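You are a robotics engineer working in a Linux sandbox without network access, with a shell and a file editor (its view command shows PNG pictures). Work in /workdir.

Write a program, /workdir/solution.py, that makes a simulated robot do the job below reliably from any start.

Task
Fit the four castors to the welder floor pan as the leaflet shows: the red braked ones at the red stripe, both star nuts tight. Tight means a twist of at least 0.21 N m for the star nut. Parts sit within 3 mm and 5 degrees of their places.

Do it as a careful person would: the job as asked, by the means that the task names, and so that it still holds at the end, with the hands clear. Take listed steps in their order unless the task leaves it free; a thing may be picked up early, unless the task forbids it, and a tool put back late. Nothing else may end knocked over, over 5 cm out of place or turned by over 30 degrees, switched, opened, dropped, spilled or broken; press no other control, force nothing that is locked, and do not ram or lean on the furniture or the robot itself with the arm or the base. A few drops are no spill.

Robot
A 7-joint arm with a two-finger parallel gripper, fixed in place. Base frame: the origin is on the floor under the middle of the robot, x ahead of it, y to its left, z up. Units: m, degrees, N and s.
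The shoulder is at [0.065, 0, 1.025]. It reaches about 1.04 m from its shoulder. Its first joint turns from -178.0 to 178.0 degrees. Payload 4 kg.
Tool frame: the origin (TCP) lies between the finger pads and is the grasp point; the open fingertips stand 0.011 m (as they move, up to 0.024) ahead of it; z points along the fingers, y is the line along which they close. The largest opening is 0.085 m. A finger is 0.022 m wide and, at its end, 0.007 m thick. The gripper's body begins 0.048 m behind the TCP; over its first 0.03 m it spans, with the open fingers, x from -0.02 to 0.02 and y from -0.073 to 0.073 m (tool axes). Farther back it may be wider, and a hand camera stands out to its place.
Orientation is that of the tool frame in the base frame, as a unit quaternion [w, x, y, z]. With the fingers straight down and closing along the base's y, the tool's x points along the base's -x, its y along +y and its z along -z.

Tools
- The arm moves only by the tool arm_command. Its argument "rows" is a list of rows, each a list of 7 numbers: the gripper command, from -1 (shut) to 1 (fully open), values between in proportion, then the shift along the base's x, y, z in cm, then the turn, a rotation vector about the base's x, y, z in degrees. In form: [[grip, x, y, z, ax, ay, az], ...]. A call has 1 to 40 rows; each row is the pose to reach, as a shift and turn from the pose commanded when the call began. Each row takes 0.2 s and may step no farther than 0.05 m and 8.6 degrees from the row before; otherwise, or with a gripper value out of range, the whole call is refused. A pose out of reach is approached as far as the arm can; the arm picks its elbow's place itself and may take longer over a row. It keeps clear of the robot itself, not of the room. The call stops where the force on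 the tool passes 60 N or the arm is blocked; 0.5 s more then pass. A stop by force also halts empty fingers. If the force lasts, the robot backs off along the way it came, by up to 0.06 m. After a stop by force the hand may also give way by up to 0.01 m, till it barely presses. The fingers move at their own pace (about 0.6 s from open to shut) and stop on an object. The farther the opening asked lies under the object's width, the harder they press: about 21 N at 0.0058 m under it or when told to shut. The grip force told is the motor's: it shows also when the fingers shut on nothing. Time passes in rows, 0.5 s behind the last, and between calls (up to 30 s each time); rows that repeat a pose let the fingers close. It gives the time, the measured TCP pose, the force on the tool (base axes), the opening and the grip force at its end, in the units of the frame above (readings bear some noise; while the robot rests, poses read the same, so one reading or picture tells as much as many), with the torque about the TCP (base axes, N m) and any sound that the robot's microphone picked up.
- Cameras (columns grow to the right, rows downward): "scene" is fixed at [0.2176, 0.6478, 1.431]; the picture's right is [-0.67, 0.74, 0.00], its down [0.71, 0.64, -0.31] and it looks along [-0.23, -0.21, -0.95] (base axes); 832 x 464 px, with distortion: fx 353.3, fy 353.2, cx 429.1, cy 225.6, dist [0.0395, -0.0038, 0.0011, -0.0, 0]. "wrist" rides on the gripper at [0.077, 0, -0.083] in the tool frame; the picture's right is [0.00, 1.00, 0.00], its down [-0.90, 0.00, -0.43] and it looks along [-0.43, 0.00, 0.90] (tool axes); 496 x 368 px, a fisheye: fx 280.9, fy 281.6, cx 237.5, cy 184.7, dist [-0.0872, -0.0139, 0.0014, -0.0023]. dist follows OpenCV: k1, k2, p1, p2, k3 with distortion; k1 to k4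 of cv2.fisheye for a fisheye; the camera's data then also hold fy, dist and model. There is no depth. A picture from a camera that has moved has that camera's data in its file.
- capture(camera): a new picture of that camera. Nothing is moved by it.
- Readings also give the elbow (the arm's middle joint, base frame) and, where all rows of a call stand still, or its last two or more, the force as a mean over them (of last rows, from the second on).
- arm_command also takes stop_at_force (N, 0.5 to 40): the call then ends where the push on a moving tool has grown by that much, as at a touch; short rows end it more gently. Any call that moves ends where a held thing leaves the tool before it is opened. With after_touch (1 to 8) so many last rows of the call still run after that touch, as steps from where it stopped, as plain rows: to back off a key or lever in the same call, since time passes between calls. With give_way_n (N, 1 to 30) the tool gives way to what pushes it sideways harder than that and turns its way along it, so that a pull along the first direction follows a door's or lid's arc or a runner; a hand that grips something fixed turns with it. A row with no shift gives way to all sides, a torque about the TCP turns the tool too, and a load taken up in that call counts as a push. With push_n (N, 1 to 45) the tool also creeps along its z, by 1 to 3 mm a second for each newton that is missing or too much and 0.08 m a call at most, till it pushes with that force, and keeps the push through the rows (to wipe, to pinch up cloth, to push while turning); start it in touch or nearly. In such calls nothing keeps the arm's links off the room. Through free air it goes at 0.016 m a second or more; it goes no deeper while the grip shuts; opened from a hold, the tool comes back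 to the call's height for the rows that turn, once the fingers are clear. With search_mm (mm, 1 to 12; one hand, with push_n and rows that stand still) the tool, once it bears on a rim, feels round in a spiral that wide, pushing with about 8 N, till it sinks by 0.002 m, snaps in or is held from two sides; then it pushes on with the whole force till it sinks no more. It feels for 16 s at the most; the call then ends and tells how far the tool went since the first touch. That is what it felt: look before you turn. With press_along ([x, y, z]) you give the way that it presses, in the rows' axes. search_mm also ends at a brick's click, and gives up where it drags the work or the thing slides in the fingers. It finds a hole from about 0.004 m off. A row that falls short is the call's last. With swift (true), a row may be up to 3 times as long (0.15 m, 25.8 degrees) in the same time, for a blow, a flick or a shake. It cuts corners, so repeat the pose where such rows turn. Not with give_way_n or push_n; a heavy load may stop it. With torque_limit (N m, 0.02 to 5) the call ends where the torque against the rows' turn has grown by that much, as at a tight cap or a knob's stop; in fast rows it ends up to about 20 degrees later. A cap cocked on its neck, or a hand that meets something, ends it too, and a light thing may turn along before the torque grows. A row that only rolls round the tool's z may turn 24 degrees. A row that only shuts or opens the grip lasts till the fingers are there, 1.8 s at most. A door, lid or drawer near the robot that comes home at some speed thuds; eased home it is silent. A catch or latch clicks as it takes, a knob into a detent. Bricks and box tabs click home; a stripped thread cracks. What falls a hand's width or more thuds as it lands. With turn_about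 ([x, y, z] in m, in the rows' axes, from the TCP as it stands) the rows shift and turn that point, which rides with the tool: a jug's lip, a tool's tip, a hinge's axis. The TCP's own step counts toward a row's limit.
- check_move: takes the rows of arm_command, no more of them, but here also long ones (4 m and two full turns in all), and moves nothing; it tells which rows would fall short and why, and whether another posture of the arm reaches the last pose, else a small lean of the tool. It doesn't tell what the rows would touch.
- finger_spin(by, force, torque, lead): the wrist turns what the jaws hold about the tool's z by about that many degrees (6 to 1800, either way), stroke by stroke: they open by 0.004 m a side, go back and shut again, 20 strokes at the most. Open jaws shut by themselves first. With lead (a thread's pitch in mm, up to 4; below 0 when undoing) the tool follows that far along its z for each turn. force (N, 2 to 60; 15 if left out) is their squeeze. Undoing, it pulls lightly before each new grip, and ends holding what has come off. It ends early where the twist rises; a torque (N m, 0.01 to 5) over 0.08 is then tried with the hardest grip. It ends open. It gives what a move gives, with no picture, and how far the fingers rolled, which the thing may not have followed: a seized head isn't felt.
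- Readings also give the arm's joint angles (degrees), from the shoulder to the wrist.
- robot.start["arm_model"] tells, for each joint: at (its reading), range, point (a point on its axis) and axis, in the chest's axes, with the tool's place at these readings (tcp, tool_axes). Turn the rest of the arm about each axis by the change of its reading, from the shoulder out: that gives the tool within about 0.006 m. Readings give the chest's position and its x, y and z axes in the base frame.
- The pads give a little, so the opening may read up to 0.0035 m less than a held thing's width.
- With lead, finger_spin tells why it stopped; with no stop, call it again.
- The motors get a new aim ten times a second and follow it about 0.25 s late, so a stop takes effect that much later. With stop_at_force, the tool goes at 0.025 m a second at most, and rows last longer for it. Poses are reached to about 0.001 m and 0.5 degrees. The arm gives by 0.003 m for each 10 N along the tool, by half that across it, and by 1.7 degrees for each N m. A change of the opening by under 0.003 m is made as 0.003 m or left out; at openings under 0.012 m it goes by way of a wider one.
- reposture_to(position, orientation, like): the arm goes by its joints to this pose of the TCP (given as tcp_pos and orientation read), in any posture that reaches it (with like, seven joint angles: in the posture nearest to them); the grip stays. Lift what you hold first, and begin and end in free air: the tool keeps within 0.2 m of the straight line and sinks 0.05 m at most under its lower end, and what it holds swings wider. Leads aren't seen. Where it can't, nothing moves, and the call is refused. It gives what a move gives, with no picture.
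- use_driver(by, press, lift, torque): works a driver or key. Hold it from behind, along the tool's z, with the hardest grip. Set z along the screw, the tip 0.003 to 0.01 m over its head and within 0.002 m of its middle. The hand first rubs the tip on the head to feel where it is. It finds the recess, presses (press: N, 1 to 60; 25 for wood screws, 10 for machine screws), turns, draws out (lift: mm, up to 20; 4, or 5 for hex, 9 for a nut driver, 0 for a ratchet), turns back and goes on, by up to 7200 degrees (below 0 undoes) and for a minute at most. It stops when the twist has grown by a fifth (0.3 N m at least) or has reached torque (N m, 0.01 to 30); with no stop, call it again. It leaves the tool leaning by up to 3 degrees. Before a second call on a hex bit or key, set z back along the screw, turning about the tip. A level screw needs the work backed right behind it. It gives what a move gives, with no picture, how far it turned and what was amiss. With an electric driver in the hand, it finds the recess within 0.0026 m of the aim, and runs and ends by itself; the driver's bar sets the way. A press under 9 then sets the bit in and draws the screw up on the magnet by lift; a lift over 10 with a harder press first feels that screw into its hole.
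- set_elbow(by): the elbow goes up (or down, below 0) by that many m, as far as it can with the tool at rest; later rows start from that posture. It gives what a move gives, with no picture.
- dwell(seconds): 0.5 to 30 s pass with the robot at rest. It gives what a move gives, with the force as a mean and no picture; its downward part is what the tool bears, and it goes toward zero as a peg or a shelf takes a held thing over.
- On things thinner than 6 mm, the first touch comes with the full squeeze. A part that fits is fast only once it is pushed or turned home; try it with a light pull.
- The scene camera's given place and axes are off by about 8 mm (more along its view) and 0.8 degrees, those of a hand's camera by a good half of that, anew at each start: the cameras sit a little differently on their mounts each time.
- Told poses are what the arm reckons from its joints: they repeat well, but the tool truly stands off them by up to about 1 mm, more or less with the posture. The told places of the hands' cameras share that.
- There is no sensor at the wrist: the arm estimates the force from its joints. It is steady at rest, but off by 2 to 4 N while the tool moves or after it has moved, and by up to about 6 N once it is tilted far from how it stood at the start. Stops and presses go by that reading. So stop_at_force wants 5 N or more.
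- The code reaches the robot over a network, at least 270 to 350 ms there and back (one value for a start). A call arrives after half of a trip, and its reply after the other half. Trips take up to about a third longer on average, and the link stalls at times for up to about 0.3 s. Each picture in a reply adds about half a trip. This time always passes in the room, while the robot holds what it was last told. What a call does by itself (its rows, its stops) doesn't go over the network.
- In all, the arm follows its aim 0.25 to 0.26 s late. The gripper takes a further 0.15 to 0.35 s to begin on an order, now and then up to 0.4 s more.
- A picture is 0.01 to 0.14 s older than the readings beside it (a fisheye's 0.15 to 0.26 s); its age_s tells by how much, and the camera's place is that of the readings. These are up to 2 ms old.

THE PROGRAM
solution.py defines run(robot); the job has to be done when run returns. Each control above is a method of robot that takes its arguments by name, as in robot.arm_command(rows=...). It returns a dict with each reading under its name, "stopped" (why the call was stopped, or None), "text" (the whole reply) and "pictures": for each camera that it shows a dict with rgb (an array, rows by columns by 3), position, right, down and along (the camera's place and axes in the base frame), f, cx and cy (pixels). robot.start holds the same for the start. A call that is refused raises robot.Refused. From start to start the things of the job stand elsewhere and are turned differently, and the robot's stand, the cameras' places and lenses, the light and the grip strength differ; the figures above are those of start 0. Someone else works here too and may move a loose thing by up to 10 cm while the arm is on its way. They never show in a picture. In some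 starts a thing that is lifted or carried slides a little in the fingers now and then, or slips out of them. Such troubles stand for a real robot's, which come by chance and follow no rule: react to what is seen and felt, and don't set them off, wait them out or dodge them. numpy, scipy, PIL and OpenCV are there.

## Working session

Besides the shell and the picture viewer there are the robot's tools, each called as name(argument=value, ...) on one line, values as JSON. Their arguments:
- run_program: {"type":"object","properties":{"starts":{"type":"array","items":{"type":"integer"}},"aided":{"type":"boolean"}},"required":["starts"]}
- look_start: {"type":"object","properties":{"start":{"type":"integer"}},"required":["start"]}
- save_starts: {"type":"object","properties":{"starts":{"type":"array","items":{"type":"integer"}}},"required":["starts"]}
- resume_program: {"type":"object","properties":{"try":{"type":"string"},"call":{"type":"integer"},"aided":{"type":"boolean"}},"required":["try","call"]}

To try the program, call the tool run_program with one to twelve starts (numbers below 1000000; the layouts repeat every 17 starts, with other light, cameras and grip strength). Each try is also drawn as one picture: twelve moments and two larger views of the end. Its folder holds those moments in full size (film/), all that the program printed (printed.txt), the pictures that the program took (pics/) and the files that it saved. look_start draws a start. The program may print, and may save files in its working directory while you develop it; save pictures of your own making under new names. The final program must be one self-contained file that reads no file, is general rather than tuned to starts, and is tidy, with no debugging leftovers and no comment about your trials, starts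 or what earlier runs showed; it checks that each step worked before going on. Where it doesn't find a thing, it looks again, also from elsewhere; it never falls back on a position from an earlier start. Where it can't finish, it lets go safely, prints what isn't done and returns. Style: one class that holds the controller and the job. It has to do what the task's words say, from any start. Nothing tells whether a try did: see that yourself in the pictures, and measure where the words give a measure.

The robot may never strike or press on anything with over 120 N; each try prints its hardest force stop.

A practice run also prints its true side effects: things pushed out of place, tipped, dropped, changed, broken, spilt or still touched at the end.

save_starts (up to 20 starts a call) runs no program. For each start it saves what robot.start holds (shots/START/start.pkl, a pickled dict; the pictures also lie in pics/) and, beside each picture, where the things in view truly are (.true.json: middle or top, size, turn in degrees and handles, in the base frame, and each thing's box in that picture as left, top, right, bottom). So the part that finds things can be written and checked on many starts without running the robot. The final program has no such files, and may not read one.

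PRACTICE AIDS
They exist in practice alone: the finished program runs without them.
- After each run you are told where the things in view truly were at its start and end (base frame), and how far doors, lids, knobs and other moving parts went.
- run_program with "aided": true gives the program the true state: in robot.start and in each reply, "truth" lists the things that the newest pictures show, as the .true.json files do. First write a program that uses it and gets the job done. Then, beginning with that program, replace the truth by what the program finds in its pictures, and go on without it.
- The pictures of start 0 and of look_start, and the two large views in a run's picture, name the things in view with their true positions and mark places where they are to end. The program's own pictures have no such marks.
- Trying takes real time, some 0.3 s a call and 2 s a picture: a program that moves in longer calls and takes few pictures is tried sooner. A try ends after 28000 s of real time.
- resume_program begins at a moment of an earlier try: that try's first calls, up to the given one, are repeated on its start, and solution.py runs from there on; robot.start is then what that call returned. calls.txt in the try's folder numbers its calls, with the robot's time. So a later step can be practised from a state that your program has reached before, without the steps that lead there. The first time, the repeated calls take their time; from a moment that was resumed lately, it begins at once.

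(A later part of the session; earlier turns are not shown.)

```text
truly, at the start (base frame, m): welder floor pan middle [0.364, 0.478, 0.756], turned 132.0 degrees; braked castor middle [0.503, 0.299, 0.732], turned -166.0 degrees; braked castor middle [0.216, 0.626, 0.732], turned 174.0 degrees; clamp bar middle [0.187, 0.454, 0.739], turned 55.0 degrees; wide washer middle [0.22, 0.374, 0.746], turned -45.0 degrees; plain castor middle [0.29, 0.769, 0.732], turned 98.0 degrees; plain castor middle [0.629, 0.364, 0.732], turned 155.0 degrees; clamp bar middle [0.384, 0.235, 0.739], turned -80.0 degrees; wide washer middle [0.261, 0.333, 0.746], turned -45.0 degrees; star nut middle [0.142, 0.405, 0.736], turned -27.0 degrees; star nut middle [0.326, 0.297, 0.736], turned 37.0 degrees; braked castor wheel middle [0.489, 0.295, 0.771], turned to -0.0 degrees (shut 0.0, open 360.0); braked castor fork middle [0.498, 0.297, 0.752], turned to 0.0 degrees (shut 0.0, open 360.0); braked castor pedal middle [0.469, 0.291, 0.742], turned to -0.0 degrees (shut 0.0, open 24.0); plain castor wheel middle [0.617, 0.369, 0.771], turned to -0.0 degrees (shut 0.0, open 360.0); plain castor fork middle [0.625, 0.366, 0.752], turned to 0.0 degrees (shut 0.0, open 360.0)
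truly, at the end (base frame, m): welder floor pan middle [0.363, 0.477, 0.756], turned 133.0 degrees; braked castor middle [0.376, 0.366, 0.752], turned -137.0 degrees; braked castor middle [0.472, 0.456, 0.752], turned 43.0 degrees; clamp bar middle [0.424, 0.411, 0.761], turned 134.0 degrees; wide washer middle [0.22, 0.374, 0.746], turned -45.0 degrees; plain castor middle [0.35, 0.587, 0.752], turned 43.0 degrees; plain castor middle [0.253, 0.498, 0.752], turned -137.0 degrees; clamp bar middle [0.351, 0.301, 0.743], turned -176.0 degrees; wide washer middle [0.261, 0.333, 0.746], turned -45.0 degrees; star nut middle [0.142, 0.405, 0.736], turned -27.0 degrees; star nut middle [0.305, 0.282, 0.736], turned 25.0 degrees; green pressure roll middle [0.014, 0.757, 0.736], turned -45.0 degrees; grooved feed roll middle [-0.042, 0.7, 0.736], turned -45.0 degrees; roll gear middle [-0.092, 0.75, 0.741], turned -38.0 degrees; brass outlet guide middle [0.017, 0.664, 0.746], turned 45.0 degrees; thumb nut middle [0.078, 0.728, 0.736], turned -45.0 degrees
truly, parts that move: braked castor wheel turns from 0 (shut) to 360 (open) degrees: -0 at the start, -11.2 to 46.6 on the way, 13.8 at the end; braked castor fork turns from 0 (shut) to 360 (open) degrees: 0 at the start, -1.6 to 15.2 on the way, -1.6 at the end; braked castor pedal turns from 0 (shut) to 24 (open) degrees: -0 at the start, -0 to 0.1 on the way, -0 at the end; plain castor wheel turns from 0 (shut) to 360 (open) degrees: -0 at the start, -2 to 0.5 on the way, -1.2 at the end; plain castor fork turns from 0 (shut) to 360 (open) degrees: 0 at the start, -0.7 to 0.2 on the way, 0.2 at the end; braked castor wheel turns from 0 (shut) to 360 (open) degrees: -0 at the start, -0 to -0 on the way, -0 at the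 end; braked castor wheel turns from 0 (shut) to 360 (open) degrees: -0 at the start, -0 to -0 on the way, -0 at the end; braked castor wheel turns from 0 (shut) to 360 (open) degrees: 0.2 at the start, 0.2 to 0.2 on the way, 0.2 at the end
Setback after 156 s: the arm did not get through (stopped in row 5: the held thing left the tool; the commanded pose is now the measured one)
Setback after 309 s: no braked castor was found
Setback after 780 s: the arm did not get through (stopped in row 6: the held thing left the tool; the commanded pose is now the measured one)
Setback after 922 s: the arm did not get through (stopped in row 9: the held thing left the tool; the commanded pose is now the measured one)
Setback after 1091 s: no clamp bar was found
Setback after 1200 s: no clamp bar was found
Setback after 1310 s: no clamp bar was found
Setback after 1422 s: no clamp bar was found
Setback after 1530 s: no clamp bar was found
Setback after 1642 s: no clamp bar was found
Setback after 1749 s: no clamp bar was found
Setback after 1861 s: no clamp bar was found
Setback after 1968 s: no clamp bar was found
Setback after 2077 s: no clamp bar was found
Not done: fit a clamp bar, fit a washer, fit a washer, fit a star nut, fit a star nut, tighten a star nut, tighten a star nut

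start 228: the program ran to its end; ended at 1275 s after 558 calls; force stops 0; side effects: none; picture: runs/039_start228/film.png
truly, at the start (base frame, m): welder floor pan middle [0.402, 0.552, 0.756], turned -41.0 degrees; braked castor middle [0.433, 0.284, 0.732], turned 28.0 degrees; braked castor middle [0.16, 0.558, 0.732], turned -87.0 degrees; clamp bar middle [0.117, 0.665, 0.739], turned 97.0 degrees; wide washer middle [0.243, 0.421, 0.746], turned -50.0 degrees; plain castor middle [0.238, 0.725, 0.732], turned -79.0 degrees; plain castor middle [0.542, 0.379, 0.732], turned -16.0 degrees; clamp bar middle [0.328, 0.291, 0.739], turned -133.0 degrees; wide washer middle [0.281, 0.377, 0.746], turned -50.0 degrees; star nut middle [0.213, 0.498, 0.736], turned 6.0 degrees; star nut middle [0.482, 0.335, 0.736], turned 160.0 degrees; braked castor wheel middle [0.446, 0.291, 0.771], turned to -0.0 degrees (shut 0.0, open 360.0); braked castor fork middle [0.438, 0.287, 0.752], turned to 0.0 degrees (shut 0.0, open 360.0); braked castor pedal middle [0.464, 0.3, 0.742], turned to -0.0 degrees (shut 0.0, open 24.0); plain castor wheel middle [0.556, 0.375, 0.771], turned to -0.0 degrees (shut 0.0, open 360.0); washer rest middle [0.262, 0.399, 0.737], turned -50.0 degrees
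truly, at the end (base frame, m): welder floor pan middle [0.402, 0.552, 0.756], turned -42.0 degrees; braked castor middle [0.378, 0.661, 0.752], turned 49.0 degrees; braked castor middle [0.291, 0.563, 0.752], turned -131.0 degrees; clamp bar middle [0.334, 0.612, 0.76], turned 139.0 degrees; plain castor middle [0.425, 0.443, 0.752], turned -131.0 degrees; plain castor middle [0.513, 0.542, 0.752], turned 49.0 degrees; clamp bar middle [0.469, 0.492, 0.76], turned 139.0 degrees; star nut middle [0.469, 0.493, 0.778], turned 1.0 degrees; star nut middle [0.334, 0.612, 0.778], turned 157.0 degrees; plain castor wheel middle [0.416, 0.433, 0.791], turned to -1.2 degrees (shut 0.0, open 360.0); plain castor wheel middle [0.522, 0.553, 0.791], turned to -1.0 degrees (shut 0.0, open 360.0); plain castor fork middle [0.422, 0.44, 0.772], turned to -0.1 degrees (shut 0.0, open 360.0); plain castor fork middle [0.516, 0.546, 0.772], turned to 0.4 degrees (shut 0.0, open 360.0); braked castor wheel middle [0.282, 0.552, 0.791], turned to 1.0 degrees (shut 0.0, open 360.0); braked castor wheel middle [0.387, 0.672, 0.791], turned to -1.5 degrees (shut 0.0, open 360.0); braked castor fork middle [0.288, 0.559, 0.772], turned to -0.2 degrees (shut 0.0, open 360.0)
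truly, parts that move: braked castor wheel turns from 0 (shut) to 360 (open) degrees: -0 at the start, -0.3 to 1 on the way, 1 at the end; braked castor fork turns from 0 (shut) to 360 (open) degrees: 0 at the start, -0.2 to 0.4 on the way, -0.2 at the end; braked castor pedal turns from 0 (shut) to 24 (open) degrees: -0 at the start, -0 to -0 on the way, -0 at the end; plain castor wheel turns from 0 (shut) to 360 (open) degrees: -0 at the start, -0.7 to 0.3 on the way, -0.7 at the end; plain castor fork turns from 0 (shut) to 360 (open) degrees: 0 at the start, -0.1 to 0.3 on the way, -0.1 at the end; plain castor wheel turns from 0 (shut) to 360 (open) degrees: -0 at the start, -0 to -0 on the way, -0 at the end; plain castor wheel turns from 0 (shut) to 360 (open) degrees: -0 at the start, -0 to -0 on the way, -0 at the end; braked castor wheel turns from 0 (shut) to 360 (open) degrees: 0 at the start, 0 to 0 on the way, 0 at the end
Done: all four castors are fitted and both nuts are tight.

start 229: the program ran to its end; ended at 1315 s after 585 calls; force stops 0; side effects: none; picture: runs/039_start229/film.png
truly, at the start (base frame, m): welder floor pan middle [0.404, 0.496, 0.756], turned -41.0 degrees; braked castor middle [0.348, 0.307, 0.732], turned 93.0 degrees; braked castor middle [0.168, 0.573, 0.732], turned -166.0 degrees; clamp bar middle [0.117, 0.504, 0.739], turned -109.0 degrees; wide washer middle [0.218, 0.386, 0.746], turned -55.0 degrees; plain castor middle [0.294, 0.677, 0.732], turned -26.0 degrees; plain castor middle [0.589, 0.368, 0.732], turned -41.0 degrees; clamp bar middle [0.488, 0.175, 0.739], turned 157.0 degrees; wide washer middle [0.251, 0.338, 0.746], turned -55.0 degrees; star nut middle [0.152,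 0.416, 0.736], turned 58.0 degrees; star nut middle [0.269, 0.432, 0.736], turned 136.0 degrees; braked castor wheel middle [0.347, 0.321, 0.771], turned to -0.0 degrees (shut 0.0, open 360.0); braked castor fork middle [0.347, 0.312, 0.752], turned to 0.0 degrees (shut 0.0, open 360.0); washer rest middle [0.234, 0.362, 0.737], turned -55.0 degrees; braked castor pedal middle [0.346, 0.341, 0.742], turned to -0.0 degrees (shut 0.0, open 24.0); braked castor wheel middle [0.155, 0.569, 0.771], turned to -0.0 degrees (shut 0.0, open 360.0)
truly, at the end (base frame, m): welder floor pan middle [0.404, 0.496, 0.756], turned -41.0 degrees; braked castor middle [0.381, 0.605, 0.752], turned 49.0 degrees; braked castor middle [0.294, 0.506, 0.752], turned -131.0 degrees; clamp bar middle [0.337, 0.556, 0.76], turned 139.0 degrees; plain castor middle [0.428, 0.388, 0.752], turned -131.0 degrees; plain castor middle [0.515, 0.486, 0.752], turned 49.0 degrees; clamp bar middle [0.472, 0.437, 0.76], turned 140.0 degrees; star nut middle [0.337, 0.556, 0.778], turned -86.0 degrees; star nut middle [0.472, 0.437, 0.778], turned 35.0 degrees; plain castor wheel middle [0.525, 0.497, 0.791], turned to -1.3 degrees (shut 0.0, open 360.0); plain castor wheel middle [0.419, 0.377, 0.791], turned to -1.2 degrees (shut 0.0, open 360.0); plain castor fork middle [0.519, 0.49, 0.772], turned to -1.0 degrees (shut 0.0, open 360.0); plain castor fork middle [0.425, 0.384, 0.772], turned to 0.5 degrees (shut 0.0, open 360.0); braked castor wheel middle [0.39, 0.615, 0.791], turned to -1.9 degrees (shut 0.0, open 360.0); braked castor wheel middle [0.284, 0.496, 0.791], turned to 0.5 degrees (shut 0.0, open 360.0); braked castor fork middle [0.384, 0.609, 0.772], turned to -0.3 degrees (shut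 0.0, open 360.0)
truly, parts that move: braked castor wheel turns from 0 (shut) to 360 (open) degrees: -0 at the start, -0 to -0 on the way, -0 at the end; braked castor fork turns from 0 (shut) to 360 (open) degrees: 0 at the start, -0.6 to 0.2 on the way, -0.3 at the end; braked castor pedal turns from 0 (shut) to 24 (open) degrees: -0 at the start, -0 to -0 on the way, -0 at the end; braked castor wheel turns from 0 (shut) to 360 (open) degrees: -0 at the start, -0 to -0 on the way, -0 at the end; plain castor wheel turns from 0 (shut) to 360 (open) degrees: -0 at the start, -0.5 to -0 on the way, -0.5 at the end; braked castor wheel turns from 0 (shut) to 360 (open) degrees: -0 at the start, -1.9 to 0.1 on the way, -1.9 at the end; plain castor fork turns from 0 (shut) to 360 (open) degrees: 0 at the start, -1 to 0.4 on the way, 0.3 at the end; plain castor wheel turns from 0 (shut) to 360 (open) degrees: -0 at the start, -0 to -0 on the way, -0 at the end
Done: all four castors are fitted and both nuts are tight.

start 230: the program ran to its end; ended at 1398 s after 617 calls; force stops 0; side effects: none; picture: runs/039_start230/film.png
truly, at the start (base frame, m): welder floor pan middle [0.415, 0.612, 0.756], turned -53.0 degrees; braked castor middle [0.46, 0.349, 0.732], turned -17.0 degrees; braked castor middle [0.211, 0.704, 0.732], turned 137.0 degrees; clamp bar middle [0.078, 0.683, 0.739], turned 81.0 degrees; wide washer middle [0.245, 0.483, 0.746], turned -61.0 degrees; plain castor middle [0.226, 0.808, 0.732], turned -53.0 degrees; plain castor middle [0.666, 0.46, 0.732], turned 49.0 degrees; clamp bar middle [0.587, 0.416, 0.739], turned 25.0 degrees; wide washer middle [0.273, 0.432, 0.746], turned -61.0 degrees; star nut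 middle [0.212, 0.606, 0.736], turned -143.0 degrees; star nut middle [0.354, 0.407, 0.736], turned -23.0 degrees; washer rest middle [0.259, 0.458, 0.737], turned -61.0 degrees; braked castor wheel middle [0.473, 0.345, 0.771], turned to -0.0 degrees (shut 0.0, open 360.0); braked castor fork middle [0.465, 0.347, 0.752], turned to 0.0 degrees (shut 0.0, open 360.0); braked castor wheel middle [0.201, 0.714, 0.771], turned to -0.0 degrees (shut 0.0, open 360.0); braked castor pedal middle [0.493, 0.339, 0.742], turned to -0.0 degrees (shut 0.0, open 24.0)
truly, at the end (base frame, m): welder floor pan middle [0.415, 0.613, 0.756], turned -54.0 degrees; braked castor middle [0.309, 0.646, 0.752], turned -144.0 degrees; braked castor middle [0.415, 0.724, 0.752], turned 36.0 degrees; clamp bar middle [0.468, 0.54, 0.76], turned 127.0 degrees; plain castor middle [0.415, 0.501, 0.752], turned -144.0 degrees; plain castor middle [0.522, 0.579, 0.752], turned 36.0 degrees; clamp bar middle [0.363, 0.685, 0.76], turned 126.0 degrees; star nut middle [0.468, 0.54, 0.778], turned -155.0 degrees; star nut middle [0.362, 0.685, 0.778], turned -42.0 degrees; braked castor wheel middle [0.298, 0.638, 0.791], turned to -1.0 degrees (shut 0.0, open 360.0); braked castor wheel middle [0.426, 0.733, 0.791], turned to -1.3 degrees (shut 0.0, open 360.0); braked castor fork middle [0.305, 0.643, 0.772], turned to 2.1 degrees (shut 0.0, open 360.0); braked castor fork middle [0.419, 0.727, 0.772], turned to 1.2 degrees (shut 0.0, open 360.0); braked castor pedal middle [0.282, 0.625, 0.762], turned to -0.0 degrees (shut 0.0, open 24.0); plain castor wheel middle [0.404, 0.493, 0.791], turned to -1.6 degrees (shut 0.0, open 360.0); plain castor wheel middle [0.533, 0.588, 0.791], turned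 to 0.8 degrees (shut 0.0, open 360.0)
truly, parts that move: braked castor wheel turns from 0 (shut) to 360 (open) degrees: -0 at the start, -0 to -0 on the way, -0 at the end; braked castor fork turns from 0 (shut) to 360 (open) degrees: 0 at the start, -0.1 to 2.3 on the way, 2.2 at the end; braked castor wheel turns from 0 (shut) to 360 (open) degrees: -0 at the start, -0 to -0 on the way, -0 at the end; braked castor pedal turns from 0 (shut) to 24 (open) degrees: -0 at the start, -0 to -0 on the way, -0 at the end; braked castor wheel turns from 0 (shut) to 360 (open) degrees: -0 at the start, -0.5 to -0 on the way, -0.5 at the end; plain castor wheel turns from 0 (shut) to 360 (open) degrees: -0 at the start, -0.5 to -0 on the way, -0.5 at the end; braked castor fork turns from 0 (shut) to 360 (open) degrees: 0 at the start, 0 to 0 on the way, 0 at the end; braked castor fork turns from 0 (shut) to 360 (open) degrees: 0 at the start, 0 to 0 on the way, 0 at the end
Done: all four castors are fitted and both nuts are tight.

start 231: the program ran to its end; ended at 1001 s after 553 calls; force stops 0; side effects: none; picture: runs/039_start231/film.png
truly, at the start (base frame, m): welder floor pan middle [0.4, 0.513, 0.756], turned -45.0 degrees; braked castor middle [0.45, 0.306, 0.732], turned 45.0 degrees; braked castor middle [0.135, 0.685, 0.732], turned -41.0 degrees; clamp bar middle [0.211, 0.586, 0.739], turned -73.0 degrees; wide washer middle [0.297, 0.323, 0.746], turned -42.0 degrees; plain castor middle [0.282, 0.78, 0.732], turned 105.0 degrees; plain castor middle [0.59, 0.417, 0.732], turned 145.0 degrees; clamp bar middle [0.477, 0.186, 0.739], turned 30.0 degrees; wide washer middle [0.34, 0.284, 0.746], turned -42.0 degrees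; star nut middle [0.221, 0.331, 0.736], turned -85.0 degrees; star nut middle [0.267, 0.381, 0.736], turned 89.0 degrees; braked castor wheel middle [0.46, 0.316, 0.771], turned to -0.0 degrees (shut 0.0, open 360.0); braked castor fork middle [0.453, 0.31, 0.752], turned to 0.0 degrees (shut 0.0, open 360.0); braked castor pedal middle [0.474, 0.33, 0.742], turned to -0.0 degrees (shut 0.0, open 24.0); washer rest middle [0.318, 0.304, 0.737], turned -42.0 degrees; plain castor wheel middle [0.578, 0.425, 0.771], turned to -0.0 degrees (shut 0.0, open 360.0)
truly, at the end (base frame, m): welder floor pan middle [0.399, 0.513, 0.756], turned -45.0 degrees; braked castor middle [0.383, 0.623, 0.752], turned 45.0 degrees; braked castor middle [0.289, 0.53, 0.752], turned -135.0 degrees; clamp bar middle [0.336, 0.577, 0.761], turned -44.0 degrees; wide washer middle [0.438, 0.451, 0.755], turned 154.0 degrees; plain castor middle [0.509, 0.496, 0.752], turned 45.0 degrees; plain castor middle [0.416, 0.403, 0.752], turned -135.0 degrees; clamp bar middle [0.463, 0.449, 0.761], turned 136.0 degrees; wide washer middle [0.336, 0.576, 0.77], turned 6.0 degrees; star nut middle [0.221, 0.331, 0.736], turned -85.0 degrees; star nut middle [0.267, 0.381, 0.736], turned 89.0 degrees; braked castor wheel middle [0.279, 0.52, 0.791], turned to -0.4 degrees (shut 0.0, open 360.0); braked castor fork middle [0.286, 0.526, 0.772], turned to -0.2 degrees (shut 0.0, open 360.0); braked castor pedal middle [0.265, 0.506, 0.762], turned to -0.0 degrees (shut 0.0, open 24.0); braked castor wheel middle [0.392, 0.633, 0.791], turned to 0.1 degrees (shut 0.0, open 360.0); braked castor fork middle [0.386, 0.627, 0.772], turned to 0.1 degrees (shut 0.0, open 360.0)
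truly, parts that move: braked castor wheel turns from 0 (shut) to 360 (open) degrees: -0 at the start, -0.4 to 0.1 on the way, -0.4 at the end; braked castor fork turns from 0 (shut) to 360 (open) degrees: 0 at the start, -0.8 to 0.1 on the way, -0.2 at the end; braked castor pedal turns from 0 (shut) to 24 (open) degrees: -0 at the start, -0 to -0 on the way, -0 at the end; plain castor wheel turns from 0 (shut) to 360 (open) degrees: -0 at the start, -0.3 to 0.5 on the way, 0.5 at the end; plain castor fork turns from 0 (shut) to 360 (open) degrees: 0 at the start, -0.7 to 0 on the way, -0.4 at the end; braked castor wheel turns from 0 (shut) to 360 (open) degrees: -0.1 at the start, -0.1 to -0.1 on the way, -0.1 at the end; braked castor wheel turns from 0 (shut) to 360 (open) degrees: -0 at the start, -0 to -0 on the way, -0 at the end; braked castor wheel turns from 0 (shut) to 360 (open) degrees: -0.1 at the start, -0.1 to -0.1 on the way, -0.1 at the end
Setback after 475 s: the washer does not sit in its place
Setback after 556 s: no washer can be reached
Setback after 592 s: no washer can be reached
Setback after 628 s: no washer can be reached
Setback after 666 s: no washer can be reached
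Setback after 705 s: no washer can be reached
Setback after 742 s: no washer can be reached
Setback after 778 s: no washer can be reached
Setback after 814 s: no washer can be reached
Setback after 849 s: no washer can be reached
Setback after 885 s: no washer can be reached
Setback after 921 s: no washer can be reached
Setback after 956 s: no washer can be reached
Setback after 991 s: no washer can be reached
Not done: fit a washer, fit a star nut, fit a star nut, tighten a star nut, tighten a star nut

start 232: the program ran to its end; ended at 1438 s after 622 calls; force stops 0; side effects: none; picture: runs/039_start232/film.png
truly, at the start (base frame, m): welder floor pan middle [0.353, 0.523, 0.756], turned -144.0 degrees; braked castor middle [0.504, 0.402, 0.732], turned 16.0 degrees; braked castor middle [0.099, 0.597, 0.732], turned -177.0 degrees; clamp bar middle [0.088, 0.446, 0.739], turned 50.0 degrees; wide washer middle [0.225, 0.358, 0.746], turned -44.0 degrees; plain castor middle [0.239, 0.739, 0.732], turned 178.0 degrees; plain castor middle [0.573, 0.507, 0.732], turned 24.0 degrees; clamp bar middle [0.566, 0.271, 0.739], turned 156.0 degrees; wide washer middle [0.267, 0.318, 0.746], turned -44.0 degrees; star nut middle [0.138, 0.381, 0.736], turned 165.0 degrees; star nut middle [0.431, 0.303, 0.736], turned 100.0 degrees; braked castor wheel middle [0.085, 0.596, 0.771], turned to -0.0 degrees (shut 0.0, open 360.0); braked castor fork middle [0.094, 0.597, 0.752], turned to 0.0 degrees (shut 0.0, open 360.0); braked castor pedal middle [0.064, 0.595, 0.742], turned to -0.0 degrees (shut 0.0, open 24.0); washer rest middle [0.246, 0.338, 0.737], turned -44.0 degrees; brass outlet guide middle [0.017, 0.664, 0.746], turned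 45.0 degrees
truly, at the end (base frame, m): welder floor pan middle [0.353, 0.522, 0.756], turned -144.0 degrees; braked castor middle [0.387, 0.629, 0.752], turned 126.0 degrees; braked castor middle [0.465, 0.521, 0.752], turned -54.0 degrees; clamp bar middle [0.426, 0.576, 0.76], turned 37.0 degrees; plain castor middle [0.319, 0.416, 0.752], turned -54.0 degrees; plain castor middle [0.242, 0.523, 0.752], turned 126.0 degrees; clamp bar middle [0.28, 0.469, 0.76], turned -144.0 degrees; star nut middle [0.426, 0.575, 0.778], turned 127.0 degrees; star nut middle [0.28, 0.469, 0.778], turned 80.0 degrees; braked castor wheel middle [0.473, 0.51, 0.791], turned to 3.5 degrees (shut 0.0, open 360.0); braked castor wheel middle [0.379, 0.64, 0.791], turned to -0.2 degrees (shut 0.0, open 360.0); braked castor fork middle [0.467, 0.517, 0.772], turned to -0.6 degrees (shut 0.0, open 360.0); braked castor fork middle [0.384, 0.633, 0.772], turned to 0.2 degrees (shut 0.0, open 360.0); braked castor pedal middle [0.367, 0.656, 0.762], turned to -0.0 degrees (shut 0.0, open 24.0); plain castor wheel middle [0.327, 0.405, 0.791], turned to -70.5 degrees (shut 0.0, open 360.0); plain castor wheel middle [0.234, 0.534, 0.791], turned to -0.1 degrees (shut 0.0, open 360.0)
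truly, parts that move: braked castor wheel turns from 0 (shut) to 360 (open) degrees: -0 at the start, -0 to 3.5 on the way, 3.5 at the end; braked castor fork turns from 0 (shut) to 360 (open) degrees: 0 at the start, -0.4 to 1.1 on the way, -0.4 at the end; braked castor pedal turns from 0 (shut) to 24 (open) degrees: -0 at the start, -0 to -0 on the way, -0 at the end; braked castor wheel turns from 0 (shut) to 360 (open) degrees: -0 at the start, -0 to 0.1 on the way, 0.1 at the end; plain castor wheel turns from 0 (shut) to 360 (open) degrees: -0 at the start, -70.6 to 22.2 on the way, -70.6 at the end; braked castor wheel turns from 0 (shut) to 360 (open) degrees: -0 at the start, -0 to -0 on the way, -0 at the end; plain castor fork turns from 0 (shut) to 360 (open) degrees: 0 at the start, -0.4 to 1.4 on the way, 1.4 at the end; braked castor fork turns from 0 (shut) to 360 (open) degrees: 0 at the start, 0 to 0 on the way, 0 at the end
Done: all four castors are fitted and both nuts are tight.

start 233: the program ran to its end; ended at 1300 s after 575 calls; force stops 0; side effects: none; picture: runs/039_start233/film.png
truly, at the start (base frame, m): welder floor pan middle [0.379, 0.41, 0.756], turned -39.0 degrees; braked castor middle [0.438, 0.185, 0.732], turned 179.0 degrees; braked castor middle [0.118, 0.446, 0.732], turned -50.0 degrees; clamp bar middle [0.042, 0.509, 0.739], turned -8.0 degrees; wide washer middle [0.191, 0.364, 0.746], turned -35.0 degrees; plain castor middle [0.145, 0.585, 0.732], turned -106.0 degrees; plain castor middle [0.582, 0.306, 0.732], turned 6.0 degrees; clamp bar middle [0.452, 0.062, 0.739], turned -91.0 degrees; wide washer middle [0.239, 0.33, 0.746], turned -35.0 degrees; star nut middle [0.107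, 0.347, 0.736], turned -130.0 degrees; star nut middle [0.312, 0.211, 0.736], turned -161.0 degrees; braked castor wheel middle [0.424, 0.185, 0.771], turned to -0.0 degrees (shut 0.0, open 360.0); braked castor fork middle [0.433, 0.185, 0.752], turned to 0.0 degrees (shut 0.0, open 360.0); braked castor pedal middle [0.403, 0.186, 0.742], turned to -0.0 degrees (shut 0.0, open 24.0); plain castor wheel middle [0.596, 0.308, 0.771], turned to -0.0 degrees (shut 0.0, open 360.0); plain castor fork middle [0.587, 0.307, 0.752], turned to 0.0 degrees (shut 0.0, open 360.0)
truly, at the end (base frame, m): welder floor pan middle [0.379, 0.411, 0.756], turned -39.0 degrees; braked castor middle [0.267, 0.416, 0.752], turned -129.0 degrees; braked castor middle [0.35, 0.518, 0.752], turned 51.0 degrees; clamp bar middle [0.309, 0.467, 0.76], turned -38.0 degrees; plain castor middle [0.408, 0.303, 0.752], turned -129.0 degrees; plain castor middle [0.49, 0.406, 0.752], turned 51.0 degrees; clamp bar middle [0.449, 0.354, 0.76], turned -39.0 degrees; star nut middle [0.449, 0.354, 0.778], turned 154.0 degrees; star nut middle [0.309, 0.467, 0.778], turned -146.0 degrees; plain castor wheel middle [0.399, 0.292, 0.791], turned to -0.6 degrees (shut 0.0, open 360.0); plain castor wheel middle [0.499, 0.416, 0.791], turned to -1.5 degrees (shut 0.0, open 360.0); plain castor fork middle [0.404, 0.299, 0.772], turned to 0.2 degrees (shut 0.0, open 360.0); plain castor fork middle [0.493, 0.41, 0.772], turned to -2.3 degrees (shut 0.0, open 360.0); braked castor wheel middle [0.259, 0.405, 0.791], turned to 0.2 degrees (shut 0.0, open 360.0); braked castor wheel middle [0.358, 0.529, 0.791], turned to -0.7 degrees (shut 0.0, open 360.0); braked castor fork middle [0.264, 0.412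, 0.772], turned to 1.2 degrees (shut 0.0, open 360.0)
truly, parts that move: braked castor wheel turns from 0 (shut) to 360 (open) degrees: -0 at the start, -0.3 to 0.4 on the way, 0.2 at the end; braked castor fork turns from 0 (shut) to 360 (open) degrees: 0 at the start, 0 to 1.4 on the way, 1.2 at the end; braked castor pedal turns from 0 (shut) to 24 (open) degrees: -0 at the start, -0 to -0 on the way, -0 at the end; plain castor wheel turns from 0 (shut) to 360 (open) degrees: -0 at the start, -0.1 to 0.1 on the way, -0 at the end; plain castor fork turns from 0 (shut) to 360 (open) degrees: 0 at the start, -2.2 to 0.3 on the way, 0.1 at the end; braked castor wheel turns from 0 (shut) to 360 (open) degrees: -0 at the start, -0 to -0 on the way, -0 at the end; braked castor wheel turns from 0 (shut) to 360 (open) degrees: -0 at the start, -0 to -0 on the way, -0 at the end; braked castor pedal turns from 0 (shut) to 24 (open) degrees: -0 at the start, -0 to -0 on the way, -0 at the end
Done: all four castors are fitted and both nuts are tight.

start 234: the program ran to its end; ended at 1386 s after 629 calls; force stops 0; side effects: none; picture: runs/039_start234/film.png
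truly, at the start (base frame, m): welder floor pan middle [0.399, 0.557, 0.756], turned -48.0 degrees; braked castor middle [0.519, 0.277, 0.732], turned -17.0 degrees; braked castor middle [0.188, 0.602, 0.732], turned 142.0 degrees; clamp bar middle [0.083, 0.63, 0.739], turned -155.0 degrees; wide washer middle [0.236, 0.427, 0.746], turned -37.0 degrees; plain castor middle [0.234, 0.717, 0.732], turned -23.0 degrees; plain castor middle [0.669, 0.506, 0.732], turned -23.0 degrees; clamp bar middle [0.429, 0.19, 0.739], turned 81.0 degrees; wide washer middle [0.282, 0.392, 0.746], turned -37.0 degrees; star nut middle [0.158, 0.49, 0.736], turned -52.0 degrees; star nut middle [0.426, 0.344, 0.736], turned -155.0 degrees; braked castor wheel middle [0.177, 0.611, 0.771], turned to -0.0 degrees (shut 0.0, open 360.0); braked castor fork middle [0.184, 0.605, 0.752], turned to 0.0 degrees (shut 0.0, open 360.0); washer rest middle [0.259, 0.409, 0.737], turned -37.0 degrees; braked castor pedal middle [0.161, 0.623, 0.742], turned to -0.0 degrees (shut 0.0, open 24.0); plain castor wheel middle [0.247, 0.711, 0.771], turned to -0.0 degrees (shut 0.0, open 360.0)
truly, at the end (base frame, m): welder floor pan middle [0.399, 0.557, 0.756], turned -48.0 degrees; braked castor middle [0.388, 0.668, 0.752], turned 42.0 degrees; braked castor middle [0.29, 0.58, 0.752], turned -138.0 degrees; clamp bar middle [0.459, 0.49, 0.76], turned 132.0 degrees; plain castor middle [0.41, 0.447, 0.752], turned -138.0 degrees; plain castor middle [0.509, 0.535, 0.752], turned 42.0 degrees; clamp bar middle [0.339, 0.624, 0.76], turned -47.0 degrees; star nut middle [0.339, 0.624, 0.778], turned -44.0 degrees; star nut middle [0.459, 0.49, 0.778], turned -146.0 degrees; braked castor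 wheel middle [0.28, 0.571, 0.791], turned to -0.7 degrees (shut 0.0, open 360.0); braked castor wheel middle [0.398, 0.678, 0.791], turned to -1.7 degrees (shut 0.0, open 360.0); braked castor fork middle [0.287, 0.577, 0.772], turned to 0.2 degrees (shut 0.0, open 360.0); braked castor fork middle [0.392, 0.672, 0.772], turned to 0.1 degrees (shut 0.0, open 360.0); braked castor pedal middle [0.414, 0.691, 0.762], turned to -0.0 degrees (shut 0.0, open 24.0); plain castor wheel middle [0.4, 0.437, 0.791], turned to -32.0 degrees (shut 0.0, open 360.0); plain castor wheel middle [0.519, 0.544, 0.791], turned to 0.4 degrees (shut 0.0, open 360.0)
truly, parts that move: braked castor wheel turns from 0 (shut) to 360 (open) degrees: -0 at the start, -0.2 to 0.2 on the way, -0.2 at the end; braked castor fork turns from 0 (shut) to 360 (open) degrees: 0 at the start, -0.4 to 0.3 on the way, 0.3 at the end; braked castor pedal turns from 0 (shut) to 24 (open) degrees: -0 at the start, -0 to -0 on the way, -0 at the end; plain castor wheel turns from 0 (shut) to 360 (open) degrees: -0 at the start, -31 to 25.5 on the way, -31 at the end; plain castor fork turns from 0 (shut) to 360 (open) degrees: 0 at the start, -1.7 to 0.6 on the way, 0.6 at the end; plain castor wheel turns from 0 (shut) to 360 (open) degrees: -0 at the start, -0 to -0 on the way, -0 at the end; plain castor wheel turns from 0 (shut) to 360 (open) degrees: -0 at the start, -0.3 to -0 on the way, -0.3 at the end; braked castor wheel turns from 0 (shut) to 360 (open) degrees: -0 at the start, -0 to -0 on the way, -0 at the end
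Done: all four castors are fitted and both nuts are tight.

start 235: the program ran to its end; ended at 1382 s after 608 calls; force stops 0; side effects: none; picture: runs/039_start235/film.png
truly, at the start (base frame, m): welder floor pan middle [0.318, 0.459, 0.756], turned 47.0 degrees; braked castor middle [0.381, 0.278, 0.732], turned -49.0 degrees; braked castor middle [0.099, 0.533, 0.732], turned -77.0 degrees; clamp bar middle [0.175, 0.702, 0.739], turned 59.0 degrees; wide washer middle [0.203, 0.317, 0.746], turned -49.0 degrees; plain castor middle [0.176, 0.59, 0.732], turned 29.0 degrees; plain castor middle [0.498, 0.203, 0.732], turned 21.0 degrees; clamp bar middle [0.507, 0.338, 0.739], turned 140.0 degrees; wide washer middle [0.241, 0.273, 0.746], turned -49.0 degrees; star nut middle [0.131, 0.391, 0.736], turned 145.0 degrees; star nut middle [0.303, 0.23, 0.736], turned 77.0 degrees; braked castor wheel middle [0.102, 0.519, 0.771], turned to -0.0 degrees (shut 0.0, open 360.0); braked castor pedal middle [0.106, 0.5, 0.742], turned to -0.0 degrees (shut 0.0, open 24.0); braked castor fork middle [0.1, 0.528, 0.752], turned to 0.0 degrees (shut 0.0, open 360.0); plain castor wheel middle [0.188, 0.597, 0.771], turned to -0.0 degrees (shut 0.0, open 360.0); washer rest middle [0.222, 0.295, 0.737], turned -49.0 degrees
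truly, at the end (base frame, m): welder floor pan middle [0.318, 0.459, 0.756], turned 47.0 degrees; braked castor middle [0.208, 0.438, 0.752], turned 137.0 degrees; braked castor middle [0.305, 0.348, 0.752], turned -43.0 degrees; clamp bar middle [0.38, 0.524, 0.76], turned 47.0 degrees; plain castor middle [0.428, 0.48, 0.752], turned -43.0 degrees; plain castor middle [0.331, 0.57, 0.752], turned 137.0 degrees; clamp bar middle [0.257, 0.394, 0.76], turned -133.0 degrees; star nut middle [0.38, 0.525, 0.778], turned 67.0 degrees; star nut middle [0.257, 0.393, 0.778], turned 43.0 degrees; plain castor wheel middle [0.438, 0.47, 0.791], turned to -0.8 degrees (shut 0.0, open 360.0); plain castor wheel middle [0.321, 0.58, 0.791], turned to -1.0 degrees (shut 0.0, open 360.0); plain castor fork middle [0.431, 0.477, 0.772], turned to -0.3 degrees (shut 0.0, open 360.0); plain castor fork middle [0.328, 0.573, 0.772], turned to -0.1 degrees (shut 0.0, open 360.0); braked castor wheel middle [0.315, 0.339, 0.791], turned to 1.3 degrees (shut 0.0, open 360.0); braked castor wheel middle [0.198, 0.448, 0.791], turned to -0.1 degrees (shut 0.0, open 360.0); braked castor fork middle [0.308, 0.345, 0.772], turned to 0.2 degrees (shut 0.0, open 360.0)
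truly, parts that move: braked castor wheel turns from 0 (shut) to 360 (open) degrees: -0 at the start, -0 to 1.5 on the way, 1.3 at the end; braked castor pedal turns from 0 (shut) to 24 (open) degrees: -0 at the start, -0 to -0 on the way, -0 at the end; braked castor fork turns from 0 (shut) to 360 (open) degrees: 0 at the start, -0.5 to 0.3 on the way, 0.2 at the end; plain castor wheel turns from 0 (shut) to 360 (open) degrees: -0 at the start, -0 to 0.1 on the way, 0.1 at the end; plain castor fork turns from 0 (shut) to 360 (open) degrees: 0 at the start, -0.7 to 0.1 on the way, 0.1 at the end; braked castor wheel turns from 0 (shut) to 360 (open) degrees: -0 at the start, -0 to -0 on the way, -0 at the end; braked castor wheel turns from 0 (shut) to 360 (open) degrees: -0 at the start, -0 to -0 on the way, -0 at the end; braked castor wheel turns from 0 (shut) to 360 (open) degrees: 0 at the start, 0 to 0 on the way, 0 at the end
Done: all four castors are fitted and both nuts are tight.
```

View /workdir/runs/039_start231/film.png

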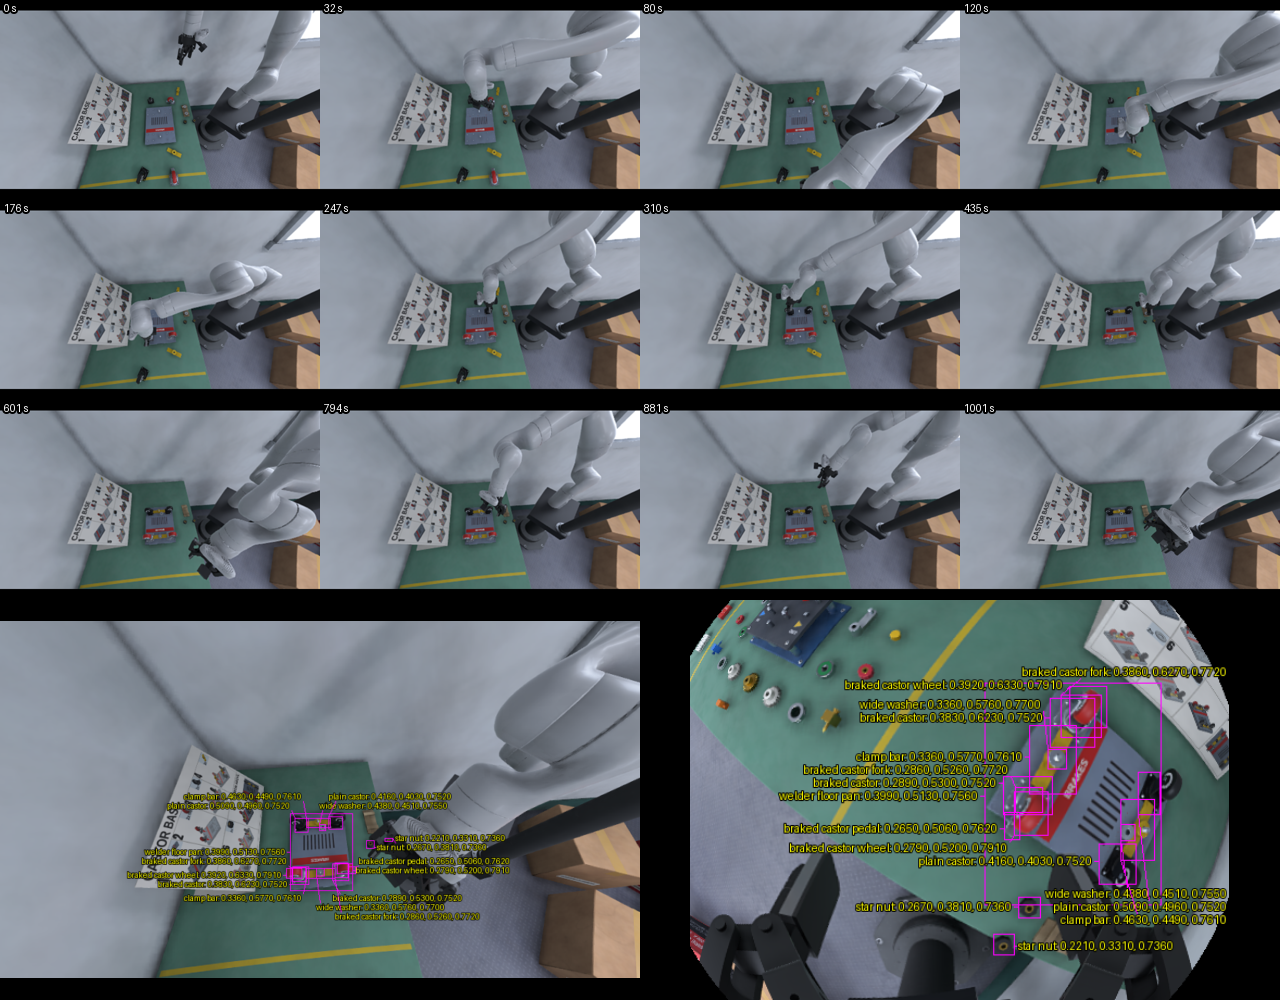

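```bash
cd /workdir; sed -n 250,385p src/c_job.py; cat tmp/t76.py
```

```text
        return np.maximum(self.strange, relief(self.known(*but)))

    def obstacles(self, *but):
        """Height maps of all that the hand may meet, from the cores of things outwards, each with a price."""
        heights = self.heights(*but)
        cores = cv2.erode(heights, cv2.getStructuringElement(cv2.MORPH_CROSS, (3, 3)))
        margins = ((0, 20), (0.005, 3), (0.01, 1.2), (0.02, 0.4))
        return [(cores, 2 * MOST_COST)] + [(grown(heights, by), price) for by, price in margins]

    def awkwardness(self, tool, points, obstacles, hover=HOVER):
        """The cost of working at a pose: none in easy reach and free air, infinite out of reach."""
        reach, twist = stretch(shifted(tool, hover * UP)), abs(twist_of(tool))
        if reach > WRIST_RANGE[1] or stretch(tool) < WRIST_RANGE[0] or twist > 160 or bend_of(tool) < LEAST_BEND:
            return np.inf
        points = place(tool, points)
        high = points[:, 2] - self.bench
        if high.min() < -0.001 or high[np.linalg.norm(points - tool[:3, 3], axis=1) > 0.07].min() < 0.02:
            return np.inf
        prices = (price for heights, price in obstacles if (points[:, 2] < at_cells(heights, points)).any())
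        return 3 * ramp(twist, 50, 160) ** 2 + ramp(reach, 0.69, WRIST_RANGE[1]) + next(prices, 0)

    def room_under(self, pose):
        """How far the bench or the pan lies under a part."""
        x, y, z = place(np.linalg.inv(self.pan), pose[:3, 3])
        return z - PAN_TOP if abs(x) < 0.13 and abs(y) < 0.1 else pose[2, 3] - self.bench

    def plan(self, part, start, goals, steady=True):
        """The cheapest way to take a part from the start to one of the goals.

        A washer on its rest is taken across the narrow post that bears it."""
        best, shapes, room = SimpleNamespace(cost=MOST_COST, grip=None), {}, self.room_under(start)
        rests = self.lying("washer rest") if part.name == "washer" and room > WASHER else []
        obstacles = self.obstacles(part, *rests)
        for grip in grips(part.name, room):
            grip.cost += sum((wrap(yaw_of(start @ grip.tool) - yaw_of(rest.pose) - 90, 180) / 9) ** 4 for rest in rests)
            if grip.cost >= best.cost or (steady and not grip.steady):
                continue
            if grip.width not in shapes:
                shapes[grip.width] = np.vstack([hand_points(grip.width), hand_points(grip.width + PLAY)])
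            points = shapes[grip.width]
            cost = grip.cost + self.awkwardness(start @ grip.tool, points, obstacles)
            for goal in goals if cost < best.cost else []:
                total = cost + self.awkwardness(shifted(goal @ grip.tool, 0.007 * UP), points, obstacles)
                if total < best.cost:
                    best = SimpleNamespace(cost=total, grip=grip, goal=goal, part=part)
        return best

    def free_seats(self, name):
        taken = [part.seat for part in self.fitted if part.name == name]
        return [seat for seat in seats(name) if all(apart(seat, other) > 0.01 for other in taken)]

    def spare_spot(self, near, *but):
        """A roomy place on the bench, in easy reach."""
        room = ndimage.distance_transform_edt(self.outline.top & (self.heights(*but) == 0)) * CELL
        worth = np.minimum(room, 0.09) - 0.5 * np.maximum(np.abs(distances(SHOULDER) - 0.52) - 0.08, 0)
        return bench_grid(self.bench).reshape(-1, 3)[np.argmax(worth - 0.02 * distances(near[:3, 3]))]

    def plan_fitting(self, part):
        """Straight to a free seat if the arm can do so at ease, else by way of a spot on the bench or the rest."""
        goals = [self.pan @ pose for seat in self.free_seats(part.name) for pose in alike(part.name, seat)]
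        best = self.plan(part, part.pose, goals)
        best.seat = np.linalg.inv(self.pan) @ best.goal if best.grip else None
        if best.cost > 7:
            spots = self.free_posts() if part.name == "washer" else [self.spare_spot(part.pose, part)]
            for spot, yaw in itertools.product(spots, range(0, 360, 30)):
                first = self.plan(part, part.pose, [frame(spot, yaw)], steady=False)
                if first.cost + 2 < best.cost:
                    first.cost += 2 + self.plan(part, frame(spot, yaw), goals).cost
                    first.seat = None
                    best = min(best, first, key=lambda way: way.cost)
        return best

    def plan_righting(self, part):
        """The cheapest grip on a part that lies askew, and the tool pose at which it is to be set down."""
        model, obstacles, ways = MODELS[part.name], self.obstacles(part), []
        spot, heart = self.spare_spot(part.pose, part), heart_of(model, part.pose)
        floor = max(foot_of(model, part.pose), heart[2] - self.room_under(frame(heart)))
        for grip in righting_grips(part.name, part.pose, floor):
            points = hand_points(grip.width + PLAY)
            cost = grip.cost + self.awkwardness(grip.tool, points, obstacles) + 4 * self.missed(grip.width, grip.tool)
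            for twist in grip.twists if cost < MOST_COST else []:
                end = tool_frame(spot, azimuth(spot) - 180 + twist, grip.end)
                end = shifted(end, spot - np.r_[heart_of(model, end @ grip.hold)[:2], foot_of(model, end @ grip.hold)])
                ways.append((cost + self.awkwardness(shifted(end, 0.003 * UP), points, obstacles), grip, end))
        _, grip, end = min(ways + [(MOST_COST, None, None)], key=rating)
        if grip is None:
            raise RuntimeError(f"the fallen {part.name} cannot be reached")
        return grip, end

    # ------------------------------------------------------------ handling

    def hand_and_load(self):
        load = solids(MODELS[self.held.name], self.held.hold) if self.held else []
        return np.vstack([hand_points(self.opening)] + load)

    def cruising(self, tool):
        """The pose raised until the hand and what it holds pass over all the parts."""
        lowest = place(tool, self.hand_and_load())[:, 2].min()
        return drawn_in(shifted(tool, max(0, self.bench + CRUISE - lowest) * UP), WRIST_RANGE[1])

    def skimming(self, poses):
        """The path, led no higher than is needed to clear what stands under it."""
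        heights = grown(self.heights(), 0.025)
        heights = np.minimum(heights + CLEARANCE, self.bench + CRUISE) + SAG * (self.held.name in CASTORS)
        heights = np.maximum(heights, self.bench + 0.03)
        poses, body, now = [self.tool] + poses, self.hand_and_load(), self.tool[2, 3]
        needs = [pose[2, 3] + (at_cells(heights, place(pose, body)) - place(pose, body)[:, 2]).max() for pose in poses]
        gaps = np.abs(np.subtract.outer(range(len(poses)), range(len(poses))))
        levels = np.maximum((needs - 0.015 * np.maximum(gaps - 1, 0)).max(1), now - 0.015 * gaps[0])
        rise = np.linspace(now, levels[0], int(np.ceil((levels[0] - now) / 0.02)) + 1)[1:]
        return [at_height(self.tool, z) for z in rise] + list(map(at_height, poses[1:], levels[1:]))

    def travel(self, target):
        """Goes to above the target; long turns are made in the middle of the reach, with little lean."""
        self.unflip()
        stops, loaded = [self.tool, target], self.held is not None
        if abs(twist_of(target) - twist_of(self.tool)) > 50:
            stops[1:1] = [swung(pose, self.hub(pose[2, 3]), 15) for pose in stops]
        for stop in map(self.cruising, stops[loaded:]):
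            if not self.move(stop, pace=0.03, skim=loaded):
                raise RuntimeError(f"the arm did not get through ({self.reply['stopped']})")
            self.raise_elbow()

    def hover(self, target, width):
        self.width = width + PLAY
        self.travel(shifted(target, HOVER * UP))
        self.move(shifted(target, HOVER * UP), rest=2)

    def grasp(self, part, target, width):
        """Goes down round the part and shuts the fingers; for a washer that lies flat they slide on the ground."""
        self.move(shifted(target, 0.04 * UP))
        if part.name == "washer" and self.room_under(part.pose) < WASHER:
            self.jaws(width + 0.005)
            self.move(shifted(target, 0.006 * UP), pace=0.01, rest=1, stop_at_force=10)
            self.move(shifted(target, -0.006 * UP), pace=0.001, stop_at_force=5)
            self.send([self.tool] * 3, push_n=4)
# rebuild the state of a final-build run from its pictures
from t75 import *
import os
def captures(run):
    t=[float(l.split()[1]) for l in open(f'/workdir/runs/{run}/calls.txt') if l.split()[-1]=='capture']
    p=sorted(glob.glob(f'/workdir/runs/{run}/pics/*.png'),key=lambda p:int(p.split('/')[-1].split('_')[0]))[2:]
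    assert len(t)==len(p),(len(t),len(p))
    return [(a,b[:-4]) for a,b in zip(t,p)]
def surveyed(run):
    rb=Fake(run); f=S.CastorFitter(rb); f.unflip=lambda:None
    cache=f'/workdir/tmp/state_{run}.pkl'
    if os.path.exists(cache): vars(f).update(pickle.load(open(cache,'rb')))
    else:
        f.survey(); pickle.dump({k:v for k,v in vars(f).items() if k not in('robot','unflip')},open(cache,'wb'))
    return f
def views_at(f,run,t0,t1,opening=0.04):
    f.opening=opening
    return [f.view_of('wrist',load(p)) for t,p in captures(run) if t0<t<=t1 and 'wrist' in p]
def chart(f,views,half=0.42):
    g=S.level_grid(f.pan[:3,3],f.bench+0.005,int(half/0.001),0.001); tot=0; w=1e-9
    for v in views:
        px=S.project(v,g); k=S.sample(v.clear,px)*S.sharpness(v,g)**4; tot=tot+k[...,None]*S.sample(v.rgb.astype(np.float32),px); w=w+k
    im=np.clip(1.3*tot/w[...,None],0,255).astype(np.uint8)
    for m,c in ((S.at_cells(f.clutter,g),(255,0,255)),(S.at_cells(S.relief(f.known()),g)>0,(0,255,255))):
        cv2.drawContours(im,cv2.findContours(m.astype(np.uint8),cv2.RETR_LIST,cv2.CHAIN_APPROX_NONE)[0],-1,c,1)
    return im[::-1]
if __name__=='__main__':
    ims=[]
    for run,spans,done in (('037_start202',[(666,706),(706,749)],1),('037_start203',[(904,942),(1055,1095)],None)):
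        f=surveyed(run); print(run,[(p.name[:6],p.pose[:2,3].round(3).tolist()) for p in f.loose])
        f.loose=[p for p in f.loose if p.name in('washer','washer rest','star nut')]
        f.fitted=[S.new_part(n,seat=s) for n in S.ORDER[:3] for s in S.seats(n)]
        if done: f.fitted.append(S.new_part('washer',seat=S.seats('washer')[0])); f.forget(min(f.lying('washer'),key=lambda p:p.pose[1,3]))
        for t0,t1 in spans:
            views=views_at(f,run,t0,t1); f.track_pan(views[4]); f.take_stock(views)
            print(t0,len(views),[(p.name[:8],p.pose[:3,3].round(3).tolist()) for p in f.loose],[round(f.plan_fitting(p).cost,1) for p in f.lying('washer')])
            ims.append(chart(f,views))
    cv2.imwrite('m.png',np.vstack([np.hstack(ims[:2]),np.hstack(ims[2:])])[...,::-1])
```

```bash
cd /workdir; export OMP_NUM_THREADS=1 OPENBLAS_NUM_THREADS=1; awk '$2>425 && $2<480' runs/039_start231/calls.txt | cut -c1-150; cd tmp; cat > t78.py <<'E'
import sys,glob,cv2,numpy as np
def captures(run):
    t=[float(l.split()[1]) for l in open(f'/workdir/runs/{run}/calls.txt') if l.split()[-1]=='capture']
    p=sorted(glob.glob(f'/workdir/runs/{run}/pics/*.png'),key=lambda p:int(p.split('/')[-1].split('_')[0]))[2:]
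    return list(zip(t,p))
run,t0,t1=sys.argv[1],float(sys.argv[2]),float(sys.argv[3]); cols=int(sys.argv[4]) if len(sys.argv)>4 else 3
ims=[]
for t,p in captures(run):
    if t0<=t<=t1 and 'wrist' in p:
        im=cv2.imread(p); cv2.putText(im,f'{t:.0f} {p.split("/")[-1]}',(5,15),0,0.5,(0,255,255),1); ims.append(im)
while len(ims)%cols: ims.append(np.zeros_like(ims[0]))
cv2.imwrite('m.png',np.vstack([np.hstack(ims[i:i+cols]) for i in range(0,len(ims),cols)]))
E
python t78.py 039_start231 440 482
```

```text
222 425.1 s arm_command
223 427.1 s arm_command
224 427.4 s capture
225 429.9 s arm_command
226 432.4 s arm_command
227 433.8 s arm_command
228 434.1 s capture
229 435.4 s arm_command
230 438.0 s arm_command
231 439.2 s arm_command
232 440.4 s arm_command
233 441.6 s arm_command
234 442.9 s arm_command
235 444.1 s arm_command
236 444.4 s capture
237 446.3 s arm_command
238 448.3 s arm_command
239 450.5 s arm_command
240 451.9 s set_elbow
241 454.1 s arm_command
242 455.3 s arm_command
243 455.6 s capture
244 458.6 s arm_command
245 460.8 s arm_command
246 461.1 s capture
247 462.7 s arm_command
248 464.0 s arm_command
249 465.9 s arm_command
250 467.0 s arm_command
251 468.2 s arm_command
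252 470.2 s arm_command
253 471.6 s arm_command
254 472.6 s arm_command
255 474.6 s arm_command
256 474.9 s capture
257 476.7 s arm_command
258 478.3 s arm_command
```

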